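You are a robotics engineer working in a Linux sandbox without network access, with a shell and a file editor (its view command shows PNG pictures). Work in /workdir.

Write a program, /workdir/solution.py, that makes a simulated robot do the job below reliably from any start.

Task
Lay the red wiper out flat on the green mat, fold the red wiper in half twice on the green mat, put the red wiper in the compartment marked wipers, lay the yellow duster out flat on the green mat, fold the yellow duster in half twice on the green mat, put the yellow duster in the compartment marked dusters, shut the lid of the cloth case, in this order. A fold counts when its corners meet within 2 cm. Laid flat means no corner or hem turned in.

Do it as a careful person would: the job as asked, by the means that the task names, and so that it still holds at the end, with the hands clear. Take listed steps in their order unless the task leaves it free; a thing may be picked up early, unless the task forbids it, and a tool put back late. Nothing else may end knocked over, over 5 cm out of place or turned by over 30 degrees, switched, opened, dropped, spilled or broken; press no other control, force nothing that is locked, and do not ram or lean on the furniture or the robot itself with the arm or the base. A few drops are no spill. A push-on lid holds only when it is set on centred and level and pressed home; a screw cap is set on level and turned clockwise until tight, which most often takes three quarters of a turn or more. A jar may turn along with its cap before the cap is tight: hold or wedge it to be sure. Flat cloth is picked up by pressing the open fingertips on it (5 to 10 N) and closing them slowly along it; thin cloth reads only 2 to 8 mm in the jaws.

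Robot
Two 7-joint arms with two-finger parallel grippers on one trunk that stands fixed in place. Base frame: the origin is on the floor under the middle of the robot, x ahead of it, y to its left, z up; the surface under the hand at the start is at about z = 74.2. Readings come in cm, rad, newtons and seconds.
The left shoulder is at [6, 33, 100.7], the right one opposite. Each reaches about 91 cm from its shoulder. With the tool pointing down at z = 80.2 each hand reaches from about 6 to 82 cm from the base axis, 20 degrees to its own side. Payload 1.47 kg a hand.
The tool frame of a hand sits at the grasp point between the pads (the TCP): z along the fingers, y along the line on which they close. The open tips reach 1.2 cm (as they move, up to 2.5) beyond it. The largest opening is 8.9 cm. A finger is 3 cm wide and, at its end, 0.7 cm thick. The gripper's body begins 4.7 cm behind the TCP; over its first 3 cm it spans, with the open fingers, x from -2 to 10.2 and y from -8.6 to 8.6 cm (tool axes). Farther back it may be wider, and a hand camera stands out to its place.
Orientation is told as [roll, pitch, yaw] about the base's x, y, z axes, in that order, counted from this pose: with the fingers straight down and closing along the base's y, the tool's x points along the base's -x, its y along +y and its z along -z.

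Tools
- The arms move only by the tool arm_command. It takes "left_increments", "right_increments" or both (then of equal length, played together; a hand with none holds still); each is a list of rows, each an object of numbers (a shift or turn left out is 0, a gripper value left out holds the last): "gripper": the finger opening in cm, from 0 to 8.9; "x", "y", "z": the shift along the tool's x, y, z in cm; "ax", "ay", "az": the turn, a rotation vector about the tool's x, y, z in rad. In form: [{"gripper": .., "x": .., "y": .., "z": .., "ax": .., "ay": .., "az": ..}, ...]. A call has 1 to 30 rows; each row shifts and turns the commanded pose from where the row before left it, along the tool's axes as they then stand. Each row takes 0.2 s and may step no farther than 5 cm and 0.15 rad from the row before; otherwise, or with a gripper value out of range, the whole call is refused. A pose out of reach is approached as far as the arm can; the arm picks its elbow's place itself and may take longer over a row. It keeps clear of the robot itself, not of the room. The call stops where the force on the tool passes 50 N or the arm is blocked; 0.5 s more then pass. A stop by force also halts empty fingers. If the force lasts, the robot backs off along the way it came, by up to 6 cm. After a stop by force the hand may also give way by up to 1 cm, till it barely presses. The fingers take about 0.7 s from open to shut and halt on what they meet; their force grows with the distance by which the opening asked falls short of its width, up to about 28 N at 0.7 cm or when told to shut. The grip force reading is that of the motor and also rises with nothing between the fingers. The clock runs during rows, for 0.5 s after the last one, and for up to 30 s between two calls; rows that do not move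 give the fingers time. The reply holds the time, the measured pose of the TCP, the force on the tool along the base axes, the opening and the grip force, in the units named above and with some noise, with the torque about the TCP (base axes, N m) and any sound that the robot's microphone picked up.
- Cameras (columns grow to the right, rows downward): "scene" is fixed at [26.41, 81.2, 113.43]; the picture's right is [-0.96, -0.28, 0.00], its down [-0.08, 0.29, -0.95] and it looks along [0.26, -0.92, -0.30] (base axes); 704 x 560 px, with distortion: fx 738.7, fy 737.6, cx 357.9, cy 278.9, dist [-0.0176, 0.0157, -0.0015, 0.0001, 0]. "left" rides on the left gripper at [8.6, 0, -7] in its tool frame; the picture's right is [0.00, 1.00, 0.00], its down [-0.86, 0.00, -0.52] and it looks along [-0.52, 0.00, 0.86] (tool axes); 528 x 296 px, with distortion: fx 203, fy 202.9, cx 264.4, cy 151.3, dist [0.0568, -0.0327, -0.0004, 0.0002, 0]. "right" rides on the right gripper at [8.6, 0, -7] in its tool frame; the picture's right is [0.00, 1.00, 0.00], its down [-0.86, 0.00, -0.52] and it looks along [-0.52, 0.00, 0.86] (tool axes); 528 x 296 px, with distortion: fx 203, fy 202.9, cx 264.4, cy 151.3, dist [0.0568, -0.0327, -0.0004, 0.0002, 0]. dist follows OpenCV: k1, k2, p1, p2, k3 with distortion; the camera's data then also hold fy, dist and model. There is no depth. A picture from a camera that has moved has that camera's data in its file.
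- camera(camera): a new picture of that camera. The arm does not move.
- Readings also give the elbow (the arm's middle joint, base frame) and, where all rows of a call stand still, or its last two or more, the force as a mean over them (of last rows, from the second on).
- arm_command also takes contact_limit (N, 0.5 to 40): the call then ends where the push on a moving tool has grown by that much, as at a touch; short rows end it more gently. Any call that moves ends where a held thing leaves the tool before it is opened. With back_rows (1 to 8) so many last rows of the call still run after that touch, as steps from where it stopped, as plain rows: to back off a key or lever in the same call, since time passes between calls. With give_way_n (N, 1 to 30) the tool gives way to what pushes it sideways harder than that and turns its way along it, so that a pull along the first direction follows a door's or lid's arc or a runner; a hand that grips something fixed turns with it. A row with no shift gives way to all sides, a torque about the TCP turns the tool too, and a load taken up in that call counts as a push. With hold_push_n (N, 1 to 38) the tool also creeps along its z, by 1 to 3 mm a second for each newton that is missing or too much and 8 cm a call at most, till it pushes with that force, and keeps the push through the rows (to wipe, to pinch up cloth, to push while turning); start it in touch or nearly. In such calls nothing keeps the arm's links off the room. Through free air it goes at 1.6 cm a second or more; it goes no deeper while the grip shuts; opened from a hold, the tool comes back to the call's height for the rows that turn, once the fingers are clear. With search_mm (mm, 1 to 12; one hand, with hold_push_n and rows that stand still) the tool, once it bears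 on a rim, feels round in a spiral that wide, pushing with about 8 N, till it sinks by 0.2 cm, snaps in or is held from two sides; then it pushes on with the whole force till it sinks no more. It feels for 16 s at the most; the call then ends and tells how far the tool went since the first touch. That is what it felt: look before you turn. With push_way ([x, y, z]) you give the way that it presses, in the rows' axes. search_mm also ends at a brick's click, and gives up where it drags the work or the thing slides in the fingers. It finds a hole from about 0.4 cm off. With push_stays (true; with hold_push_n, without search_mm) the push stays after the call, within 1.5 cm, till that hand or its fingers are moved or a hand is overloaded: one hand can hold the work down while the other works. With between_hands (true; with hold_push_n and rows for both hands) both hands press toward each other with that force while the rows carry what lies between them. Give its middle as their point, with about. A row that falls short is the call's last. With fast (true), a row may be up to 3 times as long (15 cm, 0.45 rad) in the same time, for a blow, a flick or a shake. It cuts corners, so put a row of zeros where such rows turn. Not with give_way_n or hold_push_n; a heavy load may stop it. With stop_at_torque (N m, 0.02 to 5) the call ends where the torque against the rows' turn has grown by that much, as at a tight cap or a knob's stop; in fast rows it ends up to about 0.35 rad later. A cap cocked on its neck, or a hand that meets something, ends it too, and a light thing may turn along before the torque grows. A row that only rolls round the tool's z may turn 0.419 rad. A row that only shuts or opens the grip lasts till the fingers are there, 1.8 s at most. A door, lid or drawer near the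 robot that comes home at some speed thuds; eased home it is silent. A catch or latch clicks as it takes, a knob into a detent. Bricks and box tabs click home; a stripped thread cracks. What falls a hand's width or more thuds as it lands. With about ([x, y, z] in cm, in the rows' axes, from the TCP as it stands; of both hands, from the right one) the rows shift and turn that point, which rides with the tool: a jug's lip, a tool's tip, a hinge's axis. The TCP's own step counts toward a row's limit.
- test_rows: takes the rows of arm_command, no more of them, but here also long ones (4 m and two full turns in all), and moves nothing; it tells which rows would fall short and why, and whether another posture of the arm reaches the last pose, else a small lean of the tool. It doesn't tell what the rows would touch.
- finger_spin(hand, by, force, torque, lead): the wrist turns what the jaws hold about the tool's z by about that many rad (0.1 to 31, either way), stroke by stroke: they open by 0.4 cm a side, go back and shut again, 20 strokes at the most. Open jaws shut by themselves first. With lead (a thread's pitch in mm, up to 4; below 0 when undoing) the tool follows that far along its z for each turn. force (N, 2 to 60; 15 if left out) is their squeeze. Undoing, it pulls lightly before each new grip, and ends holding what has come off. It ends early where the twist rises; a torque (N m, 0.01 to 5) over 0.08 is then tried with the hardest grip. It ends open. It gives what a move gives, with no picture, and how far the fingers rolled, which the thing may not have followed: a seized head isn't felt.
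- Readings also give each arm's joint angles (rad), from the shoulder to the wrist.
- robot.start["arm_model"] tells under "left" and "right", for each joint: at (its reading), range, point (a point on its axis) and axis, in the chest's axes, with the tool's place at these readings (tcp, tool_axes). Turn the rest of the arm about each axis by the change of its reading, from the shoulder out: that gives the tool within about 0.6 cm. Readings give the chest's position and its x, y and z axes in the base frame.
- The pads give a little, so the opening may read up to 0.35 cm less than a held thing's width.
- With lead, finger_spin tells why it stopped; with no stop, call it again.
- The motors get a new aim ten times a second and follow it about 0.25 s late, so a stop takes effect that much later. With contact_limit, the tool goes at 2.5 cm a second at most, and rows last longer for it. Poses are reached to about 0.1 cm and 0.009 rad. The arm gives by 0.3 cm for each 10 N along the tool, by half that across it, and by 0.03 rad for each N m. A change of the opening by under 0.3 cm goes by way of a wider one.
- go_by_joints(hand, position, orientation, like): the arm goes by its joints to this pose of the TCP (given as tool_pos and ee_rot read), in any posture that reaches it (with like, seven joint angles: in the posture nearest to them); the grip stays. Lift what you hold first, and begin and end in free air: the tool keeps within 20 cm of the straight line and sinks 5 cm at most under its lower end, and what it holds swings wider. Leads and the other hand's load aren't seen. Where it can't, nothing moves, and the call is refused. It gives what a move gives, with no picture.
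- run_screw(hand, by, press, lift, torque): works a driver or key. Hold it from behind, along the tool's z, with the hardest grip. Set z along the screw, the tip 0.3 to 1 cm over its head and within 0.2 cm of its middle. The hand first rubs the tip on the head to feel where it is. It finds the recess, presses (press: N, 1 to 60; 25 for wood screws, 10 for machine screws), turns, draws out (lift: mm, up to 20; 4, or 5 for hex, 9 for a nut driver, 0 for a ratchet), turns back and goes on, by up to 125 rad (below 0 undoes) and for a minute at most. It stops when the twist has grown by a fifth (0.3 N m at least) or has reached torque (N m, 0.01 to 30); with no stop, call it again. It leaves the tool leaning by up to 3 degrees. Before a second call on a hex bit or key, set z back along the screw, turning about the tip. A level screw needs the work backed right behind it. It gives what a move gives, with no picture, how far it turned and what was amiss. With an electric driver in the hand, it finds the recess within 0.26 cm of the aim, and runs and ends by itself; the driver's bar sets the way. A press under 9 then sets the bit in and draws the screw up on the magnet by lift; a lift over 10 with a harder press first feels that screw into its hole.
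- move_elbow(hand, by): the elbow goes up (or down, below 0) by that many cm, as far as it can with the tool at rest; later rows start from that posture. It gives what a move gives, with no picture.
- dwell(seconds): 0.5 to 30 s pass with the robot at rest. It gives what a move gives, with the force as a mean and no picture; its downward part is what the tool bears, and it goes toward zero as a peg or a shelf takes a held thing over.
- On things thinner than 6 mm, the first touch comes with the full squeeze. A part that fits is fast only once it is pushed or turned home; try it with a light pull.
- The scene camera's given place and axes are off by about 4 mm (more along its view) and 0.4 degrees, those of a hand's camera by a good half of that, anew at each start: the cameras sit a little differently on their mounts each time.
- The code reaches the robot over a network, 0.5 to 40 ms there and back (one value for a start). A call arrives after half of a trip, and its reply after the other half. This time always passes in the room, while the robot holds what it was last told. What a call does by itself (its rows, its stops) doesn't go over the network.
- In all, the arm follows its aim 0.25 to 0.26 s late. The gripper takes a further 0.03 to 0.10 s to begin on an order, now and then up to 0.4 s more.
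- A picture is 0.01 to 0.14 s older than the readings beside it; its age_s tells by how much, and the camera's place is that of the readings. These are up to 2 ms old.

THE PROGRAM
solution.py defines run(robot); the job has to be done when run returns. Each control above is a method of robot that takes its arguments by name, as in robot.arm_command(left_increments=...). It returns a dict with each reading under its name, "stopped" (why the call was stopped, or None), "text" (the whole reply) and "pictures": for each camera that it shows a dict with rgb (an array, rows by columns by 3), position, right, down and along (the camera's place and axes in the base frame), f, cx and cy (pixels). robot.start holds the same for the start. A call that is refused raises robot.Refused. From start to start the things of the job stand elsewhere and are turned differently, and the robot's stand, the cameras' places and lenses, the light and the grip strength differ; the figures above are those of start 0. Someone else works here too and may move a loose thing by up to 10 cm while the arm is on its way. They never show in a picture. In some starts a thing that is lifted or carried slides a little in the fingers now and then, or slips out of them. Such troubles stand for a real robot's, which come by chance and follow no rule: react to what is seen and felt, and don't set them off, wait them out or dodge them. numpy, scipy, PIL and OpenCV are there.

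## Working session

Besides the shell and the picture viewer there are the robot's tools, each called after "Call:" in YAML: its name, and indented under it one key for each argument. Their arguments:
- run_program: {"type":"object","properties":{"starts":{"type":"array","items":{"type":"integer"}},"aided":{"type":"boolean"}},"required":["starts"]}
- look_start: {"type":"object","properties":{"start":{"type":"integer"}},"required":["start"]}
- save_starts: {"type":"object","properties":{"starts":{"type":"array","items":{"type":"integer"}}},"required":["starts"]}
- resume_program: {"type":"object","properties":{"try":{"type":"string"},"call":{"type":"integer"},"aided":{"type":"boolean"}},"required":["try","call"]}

Start 0 reads:
time_s: 0.0
left_tool_pos: [41.86, 19.73, 108.67]
left_ee_rot: [0.0, 0.0, 0.0]
left_ft_force: [0.2, 0.1, 0.2]
left_torque: [0.01, -0.03, -0.02]
left_gripper_width: 8.87
left_grip_force: 0.0
left_joint angles: [0.92, -0.368, -0.457, 2.021, -0.161, 1.454, -2.634]
left_elbow: [4.22, 39.31, 129.93]
right_tool_pos: [44.29, -13.39, 101.21]
right_ee_rot: [0.0, 0.0, 0.0]
right_ft_force: [0.4, -0.3, -0.3]
right_torque: [-0.03, -0.03, -0.01]
right_gripper_width: 8.88
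right_grip_force: 0.0
right_joint angles: [0.939, -0.175, -0.433, 2.08, -0.077, 1.222, -2.604]
right_elbow: [7.46, -34.44, 130.59]
chest position: [-0.0, 0.01, 100.7]
chest axes: [[1.0, 0.0, 0.0], [0.0, 1.0, 0.0], [0.0, 0.0, 1.0]]
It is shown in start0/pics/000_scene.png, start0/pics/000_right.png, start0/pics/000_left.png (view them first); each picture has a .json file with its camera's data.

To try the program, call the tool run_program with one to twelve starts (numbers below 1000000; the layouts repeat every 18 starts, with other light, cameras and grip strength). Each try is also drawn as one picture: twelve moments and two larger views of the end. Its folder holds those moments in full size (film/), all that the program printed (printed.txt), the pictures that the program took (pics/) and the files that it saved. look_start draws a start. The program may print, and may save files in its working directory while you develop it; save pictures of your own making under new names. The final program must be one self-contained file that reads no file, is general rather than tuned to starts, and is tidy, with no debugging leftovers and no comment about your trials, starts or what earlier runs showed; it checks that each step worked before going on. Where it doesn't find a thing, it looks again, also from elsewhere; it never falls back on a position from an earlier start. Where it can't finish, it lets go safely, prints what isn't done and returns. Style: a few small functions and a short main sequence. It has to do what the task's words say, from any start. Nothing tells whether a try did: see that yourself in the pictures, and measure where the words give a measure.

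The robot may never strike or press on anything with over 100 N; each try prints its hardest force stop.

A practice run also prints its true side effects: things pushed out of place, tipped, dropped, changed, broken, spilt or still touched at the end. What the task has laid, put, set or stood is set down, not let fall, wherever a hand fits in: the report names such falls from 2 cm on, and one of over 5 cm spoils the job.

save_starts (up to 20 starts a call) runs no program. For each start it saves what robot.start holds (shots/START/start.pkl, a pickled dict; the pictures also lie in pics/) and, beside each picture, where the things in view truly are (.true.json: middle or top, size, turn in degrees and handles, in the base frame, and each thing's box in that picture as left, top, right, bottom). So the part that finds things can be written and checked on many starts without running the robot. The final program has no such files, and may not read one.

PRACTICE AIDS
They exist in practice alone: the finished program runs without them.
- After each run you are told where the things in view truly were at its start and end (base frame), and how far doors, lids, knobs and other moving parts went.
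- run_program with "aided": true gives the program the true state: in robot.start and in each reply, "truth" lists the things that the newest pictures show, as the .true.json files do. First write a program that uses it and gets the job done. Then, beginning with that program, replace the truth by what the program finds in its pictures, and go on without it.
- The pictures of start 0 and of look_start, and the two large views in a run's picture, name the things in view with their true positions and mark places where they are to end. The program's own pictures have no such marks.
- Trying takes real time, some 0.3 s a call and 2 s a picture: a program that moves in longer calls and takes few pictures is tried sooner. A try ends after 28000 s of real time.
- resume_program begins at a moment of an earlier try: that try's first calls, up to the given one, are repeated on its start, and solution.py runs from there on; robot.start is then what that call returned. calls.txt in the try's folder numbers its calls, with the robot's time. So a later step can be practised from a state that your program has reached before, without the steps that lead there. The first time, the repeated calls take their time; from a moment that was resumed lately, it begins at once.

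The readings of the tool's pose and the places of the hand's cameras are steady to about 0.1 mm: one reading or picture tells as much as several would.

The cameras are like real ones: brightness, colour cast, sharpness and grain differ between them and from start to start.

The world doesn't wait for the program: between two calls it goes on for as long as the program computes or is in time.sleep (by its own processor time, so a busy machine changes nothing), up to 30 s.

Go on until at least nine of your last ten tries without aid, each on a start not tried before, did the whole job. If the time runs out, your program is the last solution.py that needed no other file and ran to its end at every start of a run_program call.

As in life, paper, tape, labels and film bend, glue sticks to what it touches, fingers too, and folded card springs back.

```bash
cd /workdir; ls -laR . | head -50; cat start0/pics/*.json; nproc; free -g; python3 -c "import numpy, scipy, cv2, PIL; print(numpy.__version__, scipy.__version__, cv2.__version__, PIL.__version__)"
```

```text
.:
total 16
drwxr-xr-x  4 agent agent 4096 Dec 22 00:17 .
drwxr-xr-x 22 root  root  4096 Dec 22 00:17 ..
drwxr-xr-x  2 agent agent 4096 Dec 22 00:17 pics
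drwxr-xr-x  3 agent agent 4096 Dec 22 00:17 start0

./pics:
total 8
drwxr-xr-x 2 agent agent 4096 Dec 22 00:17 .
drwxr-xr-x 4 agent agent 4096 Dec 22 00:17 ..

./start0:
total 12
drwxr-xr-x 3 agent agent 4096 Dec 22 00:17 .
drwxr-xr-x 4 agent agent 4096 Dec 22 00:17 ..
drwxr-xr-x 2 agent agent 4096 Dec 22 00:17 pics

./start0/pics:
total 828
drwxr-xr-x 2 agent agent   4096 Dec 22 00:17 .
drwxr-xr-x 3 agent agent   4096 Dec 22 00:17 ..
-rw-r--r-- 1 agent agent    273 Jan  1  1970 000_left.json
-rw-r--r-- 1 agent agent 190758 Jan  1  1970 000_left.png
-rw-r--r-- 1 agent agent    271 Jan  1  1970 000_right.json
-rw-r--r-- 1 agent agent 211580 Jan  1  1970 000_right.png
-rw-r--r-- 1 agent agent    274 Jan  1  1970 000_scene.json
-rw-r--r-- 1 agent agent 419293 Jan  1  1970 000_scene.png
{"position": [33.37, 19.54, 115.74], "right": [-0.0009, 1.0, -0.0004], "down": [0.8558, 0.0009, 0.5173], "along": [0.5173, 0.0002, -0.8558], "f": 203.0, "cx": 264.4, "cy": 151.3, "fy": 202.9, "dist": [0.0568, -0.0327, -0.0004, 0.0002, 0], "model": "radial", "age_s": 0.045}{"position": [35.71, -13.42, 108.18], "right": [-0.0007, 1.0, -0.0005], "down": [0.8558, 0.0009, 0.5173], "along": [0.5173, 0.0, -0.8558], "f": 203.0, "cx": 264.4, "cy": 151.3, "fy": 202.9, "dist": [0.0568, -0.0327, -0.0004, 0.0002, 0], "model": "radial", "age_s": 0.025}{"position": [26.41, 81.2, 113.43], "right": [-0.961, -0.2767, 0.0], "down": [-0.0834, 0.2895, -0.9535], "along": [0.2638, -0.9163, -0.3013], "f": 738.7, "cx": 357.9, "cy": 278.9, "fy": 737.6, "dist": [-0.0176, 0.0157, -0.0015, 0.0001, 0], "model": "radial", "age_s": 0.013}2
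               total        used        free      shared  buff/cache   available
Mem:               3           0           3           0           0           3
Swap:              0           0           0
2.3.5 1.16.1 4.12.0 12.3.0
```

View /workdir/start0/pics/000_scene.png

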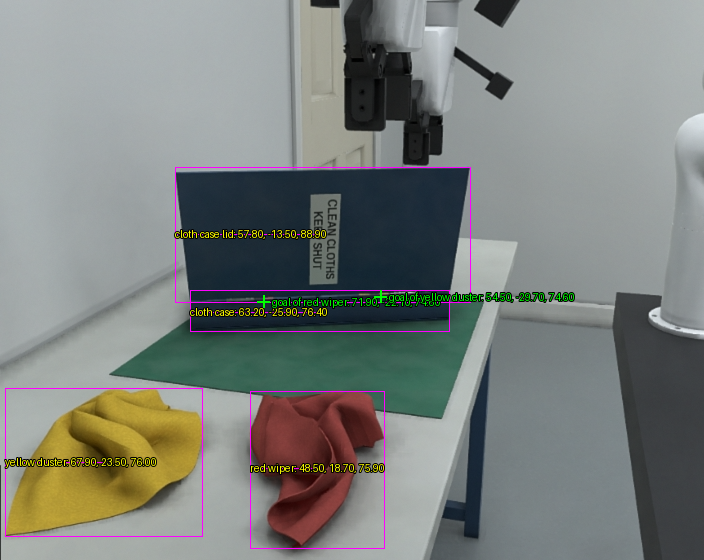

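View /workdir/start0/pics/000_right.png

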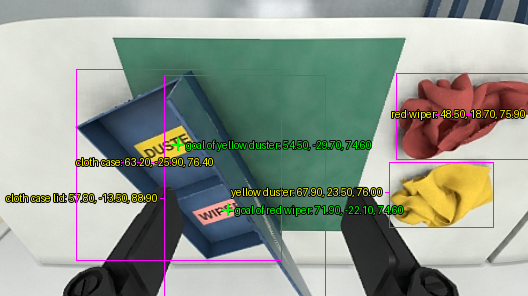

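View /workdir/start0/pics/000_left.png

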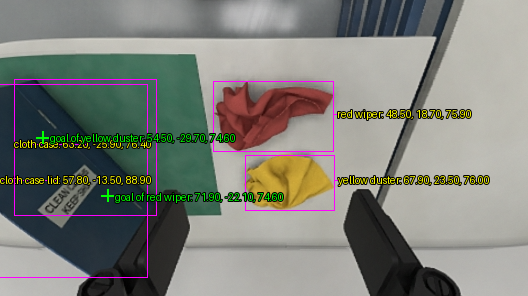

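Call:
save_starts:
  starts: [0,1,2,3,4,5,6,7,8,9,10,11,12,13,14,15,16,17]

```text
shots/0: start.pkl, pics/000_scene.true.json, pics/000_right.true.json, pics/000_left.true.json
shots/1: start.pkl, pics/000_scene.true.json, pics/000_right.true.json, pics/000_left.true.json
shots/2: start.pkl, pics/000_scene.true.json, pics/000_right.true.json, pics/000_left.true.json
shots/3: start.pkl, pics/000_scene.true.json, pics/000_right.true.json, pics/000_left.true.json
shots/4: start.pkl, pics/000_scene.true.json, pics/000_right.true.json, pics/000_left.true.json
shots/5: start.pkl, pics/000_scene.true.json, pics/000_right.true.json, pics/000_left.true.json
shots/6: start.pkl, pics/000_scene.true.json, pics/000_right.true.json, pics/000_left.true.json
shots/7: start.pkl, pics/000_scene.true.json, pics/000_right.true.json, pics/000_left.true.json
shots/8: start.pkl, pics/000_scene.true.json, pics/000_right.true.json, pics/000_left.true.json
shots/9: start.pkl, pics/000_scene.true.json, pics/000_right.true.json, pics/000_left.true.json
shots/10: start.pkl, pics/000_scene.true.json, pics/000_right.true.json, pics/000_left.true.json
shots/11: start.pkl, pics/000_scene.true.json, pics/000_right.true.json, pics/000_left.true.json
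shots/12: start.pkl, pics/000_scene.true.json, pics/000_right.true.json, pics/000_left.true.json
shots/13: start.pkl, pics/000_scene.true.json, pics/000_right.true.json, pics/000_left.true.json
shots/14: start.pkl, pics/000_scene.true.json, pics/000_right.true.json, pics/000_left.true.json
shots/15: start.pkl, pics/000_scene.true.json, pics/000_right.true.json, pics/000_left.true.json
shots/16: start.pkl, pics/000_scene.true.json, pics/000_right.true.json, pics/000_left.true.json
shots/17: start.pkl, pics/000_scene.true.json, pics/000_right.true.json, pics/000_left.true.json
```

```bash
cd /workdir; ls shots/0 shots/0/pics; cat shots/0/pics/*.true.json; python3 -c "
import pickle
s=pickle.load(open('shots/0/start.pkl','rb'))
for k,v in s.items():
    if k=='pictures':
        for c,p in v.items(): print(c,{a:(b if a!='rgb' else b.shape) for a,b in p.items()})
    else: print(k,v)
"
```

```text
shots/0:
pics
start.pkl

shots/0/pics:
000_left.json
000_left.png
000_left.true.json
000_right.json
000_right.png
000_right.true.json
000_scene.json
000_scene.png
000_scene.true.json
{"time_s": 0.0, "things": [{"name": "red wiper", "centre": [48.5, 18.7, 75.9], "corners": [[44.7, 33.2, 74.9], [43.5, 11.4, 74.2], [55.6, 12.3, 76.8], [47.4, 32.3, 74.9]], "top_z": 79.9, "box": [213, 81, 333, 151]}, {"name": "green mat", "top": [58.7, -14.0, 74.2], "size": [42.0, 42.5], "yaw": -90.0}, {"name": "compartment marked wipers", "top": [71.9, -22.1, 74.6], "size": [18.6, 18.6], "yaw": 113.0}, {"name": "yellow duster", "centre": [67.9, 23.5, 76.0], "corners": [[59.5, 30.4, 75.4], [63.6, 15.0, 75.1], [73.8, 17.3, 74.2], [69.6, 38.0, 74.1]], "top_z": 80.3, "box": [245, 155, 334, 210]}, {"name": "compartment marked dusters", "top": [54.5, -29.7, 74.6], "size": [18.6, 18.6], "yaw": 113.0}, {"name":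 "cloth case lid", "centre": [57.8, -13.5, 88.9], "handles": [[56.5, -10.4, 98.1]], "moves": "turns", "axis": [-0.92, -0.4, 0.0], "pivot": [59.3, -16.8, 78.9], "now": 110.0, "shut_open": [0.0, 110.0], "box": [-37, 84, 147, 277]}, {"name": "cloth case", "centre": [63.2, -25.9, 76.4], "size": [19.4, 38.4, 4.5], "yaw": 113.0, "tilt": 0, "foot_top_z": [74.2, 78.7], "box": [14, 79, 156, 215]}]}{"time_s": 0.0, "things": [{"name": "red wiper", "centre": [48.5, 18.7, 75.9], "corners": [[44.7, 33.2, 74.9], [43.5, 11.4, 74.2], [55.6, 12.3, 76.8], [47.4, 32.3, 74.9]], "top_z": 79.9, "box": [396, 73, 547, 159]}, {"name": "green mat", "top": [58.7, -14.0, 74.2], "size": [42.0, 42.5], "yaw": -90.0}, {"name": "compartment marked wipers", "top": [71.9, -22.1, 74.6], "size": [18.6, 18.6], "yaw": 113.0}, {"name": "yellow duster", "centre": [67.9, 23.5, 76.0], "corners": [[59.5, 30.4, 75.4], [63.6, 15.0, 75.1], [73.8, 17.3, 74.2], [69.6, 38.0, 74.1]], "top_z": 80.3, "box": [389, 162, 493, 227]}, {"name": "compartment marked dusters", "top": [54.5, -29.7, 74.6], "size": [18.6, 18.6], "yaw": 113.0}, {"name": "cloth case lid", "centre": [57.8, -13.5, 88.9], "handles": [[56.5, -10.4, 98.1]], "moves": "turns", "axis": [-0.92, -0.4, 0.0], "pivot": [59.3, -16.8, 78.9], "now": 110.0, "shut_open": [0.0, 110.0], "box": [164, 75, 325, 321]}, {"name": "cloth case", "centre": [63.2, -25.9, 76.4], "size": [19.4, 38.4, 4.5], "yaw": 113.0, "tilt": 0, "foot_top_z": [74.2, 78.7], "box": [76, 69, 281, 260]}]}{"time_s": 0.0, "things": [{"name": "red wiper", "centre": [48.5, 18.7, 75.9], "corners": [[44.7, 33.2, 74.9], [43.5, 11.4, 74.2], [55.6, 12.3, 76.8], [47.4, 32.3, 74.9]], "top_z": 79.9, "box": [250, 391, 384, 548]}, {"name": "green mat", "top": [58.7, -14.0, 74.2], "size": [42.0, 42.5], "yaw": -90.0}, {"name":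 "compartment marked wipers", "top": [71.9, -22.1, 74.6], "size": [18.6, 18.6], "yaw": 113.0}, {"name": "yellow duster", "centre": [67.9, 23.5, 76.0], "corners": [[59.5, 30.4, 75.4], [63.6, 15.0, 75.1], [73.8, 17.3, 74.2], [69.6, 38.0, 74.1]], "top_z": 80.3, "box": [5, 388, 202, 536]}, {"name": "compartment marked dusters", "top": [54.5, -29.7, 74.6], "size": [18.6, 18.6], "yaw": 113.0}, {"name": "cloth case lid", "centre": [57.8, -13.5, 88.9], "handles": [[56.5, -10.4, 98.1]], "moves": "turns", "axis": [-0.92, -0.4, 0.0], "pivot": [59.3, -16.8, 78.9], "now": 110.0, "shut_open": [0.0, 110.0], "box": [175, 167, 470, 302]}, {"name": "cloth case", "centre": [63.2, -25.9, 76.4], "size": [19.4, 38.4, 4.5], "yaw": 113.0, "tilt": 0, "foot_top_z": [74.2, 78.7], "box": [190, 290, 449, 331]}]}stopped None
text time_s: 0.0
left_tool_pos: [41.86, 19.73, 108.67]
left_ee_rot: [0.0, 0.0, 0.0]
left_ft_force: [0.2, 0.1, 0.2]
left_torque: [0.01, -0.03, -0.02]
left_gripper_width: 8.87
left_grip_force: 0.0
left_joint angles: [0.92, -0.368, -0.457, 2.021, -0.161, 1.454, -2.634]
left_elbow: [4.22, 39.31, 129.93]
right_tool_pos: [44.29, -13.39, 101.21]
right_ee_rot: [0.0, 0.0, 0.0]
right_ft_force: [0.4, -0.3, -0.3]
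right_torque: [-0.03, -0.03, -0.01]
right_gripper_width: 8.88
right_grip_force: 0.0
right_joint angles: [0.939, -0.175, -0.433, 2.08, -0.077, 1.222, -2.604]
right_elbow: [7.46, -34.44, 130.59]
chest position: [-0.0, 0.01, 100.7]
chest axes: [[1.0, 0.0, 0.0], [0.0, 1.0, 0.0], [0.0, 0.0, 1.0]]
time_s 0.0
left_tool_pos [41.86, 19.73, 108.67]
left_ee_rot [0.0, 0.0, 0.0]
left_ft_force [0.2, 0.1, 0.2]
left_torque [0.01, -0.03, -0.02]
left_gripper_width 8.87
left_grip_force 0.0
left_joint angles [0.92, -0.368, -0.457, 2.021, -0.161, 1.454, -2.634]
left_elbow [4.22, 39.31, 129.93]
right_tool_pos [44.29, -13.39, 101.21]
right_ee_rot [0.0, 0.0, 0.0]
right_ft_force [0.4, -0.3, -0.3]
right_torque [-0.03, -0.03, -0.01]
right_gripper_width 8.88
right_grip_force 0.0
right_joint angles [0.939, -0.175, -0.433, 2.08, -0.077, 1.222, -2.604]
right_elbow [7.46, -34.44, 130.59]
chest position [-0.0, 0.01, 100.7]
chest axes [[1.0, 0.0, 0.0], [0.0, 1.0, 0.0], [0.0, 0.0, 1.0]]
scene {'position': array([ 26.41,  81.2 , 113.43]), 'right': array([-0.961 , -0.2767,  0.    ]), 'down': array([-0.0834,  0.2895, -0.9535]), 'along': array([ 0.2638, -0.9163, -0.3013]), 'f': 738.7, 'cx': 357.9, 'cy': 278.9, 'fy': 737.6, 'dist': array([-0.0176,  0.0157, -0.0015,  0.0001,  0.    ]), 'model': 'radial', 'age_s': 0.013, 'rgb': (560, 704, 3)}
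right {'position': array([ 35.71, -13.42, 108.18]), 'right': array([-7.e-04,  1.e+00, -5.e-04]), 'down': array([0.8558, 0.0009, 0.5173]), 'along': array([ 0.5173,  0.    , -0.8558]), 'f': 203.0, 'cx': 264.4, 'cy': 151.3, 'fy': 202.9, 'dist': array([ 0.0568, -0.0327, -0.0004,  0.0002,  0.    ]), 'model': 'radial', 'age_s': 0.025, 'rgb': (296, 528, 3)}
left {'position': array([ 33.37,  19.54, 115.74]), 'right': array([-9.e-04,  1.e+00, -4.e-04]), 'down': array([0.8558, 0.0009, 0.5173]), 'along': array([ 5.173e-01,  2.000e-04, -8.558e-01]), 'f': 203.0, 'cx': 264.4, 'cy': 151.3, 'fy': 202.9, 'dist': array([ 0.0568, -0.0327, -0.0004,  0.0002,  0.    ]), 'model': 'radial', 'age_s': 0.045, 'rgb': (296, 528, 3)}
arm_model {'left': {'at': [0.91909, -0.36826, -0.45728, 2.02179, -0.16074, 1.45473, -2.63405], 'range': [[-3.05433, 3.05433], [-2.02458, 2.05949], [-3.05433, 3.05433], [-0.05236, 3.15905], [-3.05433, 3.05433], [-1.65806, 3.10669], [-3.05433, 3.05433]], 'point': [[6.0, 33.0, 0.0], [6.0, 33.0, 0.0], [-0.4, 41.39, 27.34], [4.11, 39.3, 29.03], [35.22, 23.42, 32.66], [35.22, 23.42, 32.66], [41.86, 19.73, 22.96]], 'axis': [[0.0, 0.0, -1.0], [0.795, 0.6066, 0.0], [0.2184, -0.2862, -0.9329], [0.4634, 0.8718, -0.159], [-0.8681, 0.4826, 0.1159], [0.4859, 0.874, 0.0], [0.0, 0.0, 1.0]], 'slides': [False, False, False, False, False, False, False], 'tcp': [41.86, 19.73, 7.98], 'tool_axes': [[-1.0, -0.0001, 0.0], [-0.0001, 1.0, 0.0], [0.0, 0.0, -1.0]]}, 'right': {'at': [0.93811, -0.17436, -0.43302, 2.07991, -0.07749, 1.22103, -2.60403], 'range': [[-3.05433, 3.05433], [-2.02458, 2.05949], [-3.05433, 3.05433], [-0.05236, 3.15905], [-3.05433, 3.05433], [-1.65806, 3.10669], [-3.05433, 3.05433]], 'point': [[6.0, -33.0, 0.0], [6.0, -33.0, 0.0], [2.99, -37.1, 28.86], [7.55, -34.62, 29.68], [37.77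, -17.3, 25.21], [37.77, -17.3, 25.21], [44.3, -13.41, 15.51]], 'axis': [[0.0, 0.0, 1.0], [-0.8065, 0.5912, 0.0], [-0.1026, -0.1399, 0.9848], [-0.4877, 0.87, 0.0728], [0.807, 0.4811, -0.3425], [-0.512, 0.859, 0.0001], [0.0001, 0.0001, -1.0]], 'slides': [False, False, False, False, False, False, False], 'tcp': [44.3, -13.41, 0.53], 'tool_axes': [[-1.0, 0.0001, -0.0001], [0.0001, 1.0, 0.0001], [0.0001, 0.0001, -1.0]]}}
```

```bash
cd /workdir; mkdir -p dev; python3 -c "
from PIL import Image, ImageDraw
for part in range(3):
    W=Image.new('RGB',(1584,592*... if False else 3*592+0)) if False else Image.new('RGB',(2*(372+528),3*592))
" 2>/dev/null; cat > dev/sheet.py <<'E'
from PIL import Image, ImageDraw
for part in range(3):
    W=Image.new('RGB',(372+528*2,6*296))
    for i in range(6):
        s=part*6+i
        W.paste(Image.open(f'shots/{s}/pics/000_scene.png').resize((372,296)),(0,i*296))
        W.paste(Image.open(f'shots/{s}/pics/000_right.png'),(372,i*296))
        W.paste(Image.open(f'shots/{s}/pics/000_left.png'),(372+528,i*296))
        ImageDraw.Draw(W).text((3,i*296+3),str(s),fill='red')
    W.save(f'dev/sheet{part}.png')
E
python3 dev/sheet.py
```

```text
(no output)
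```

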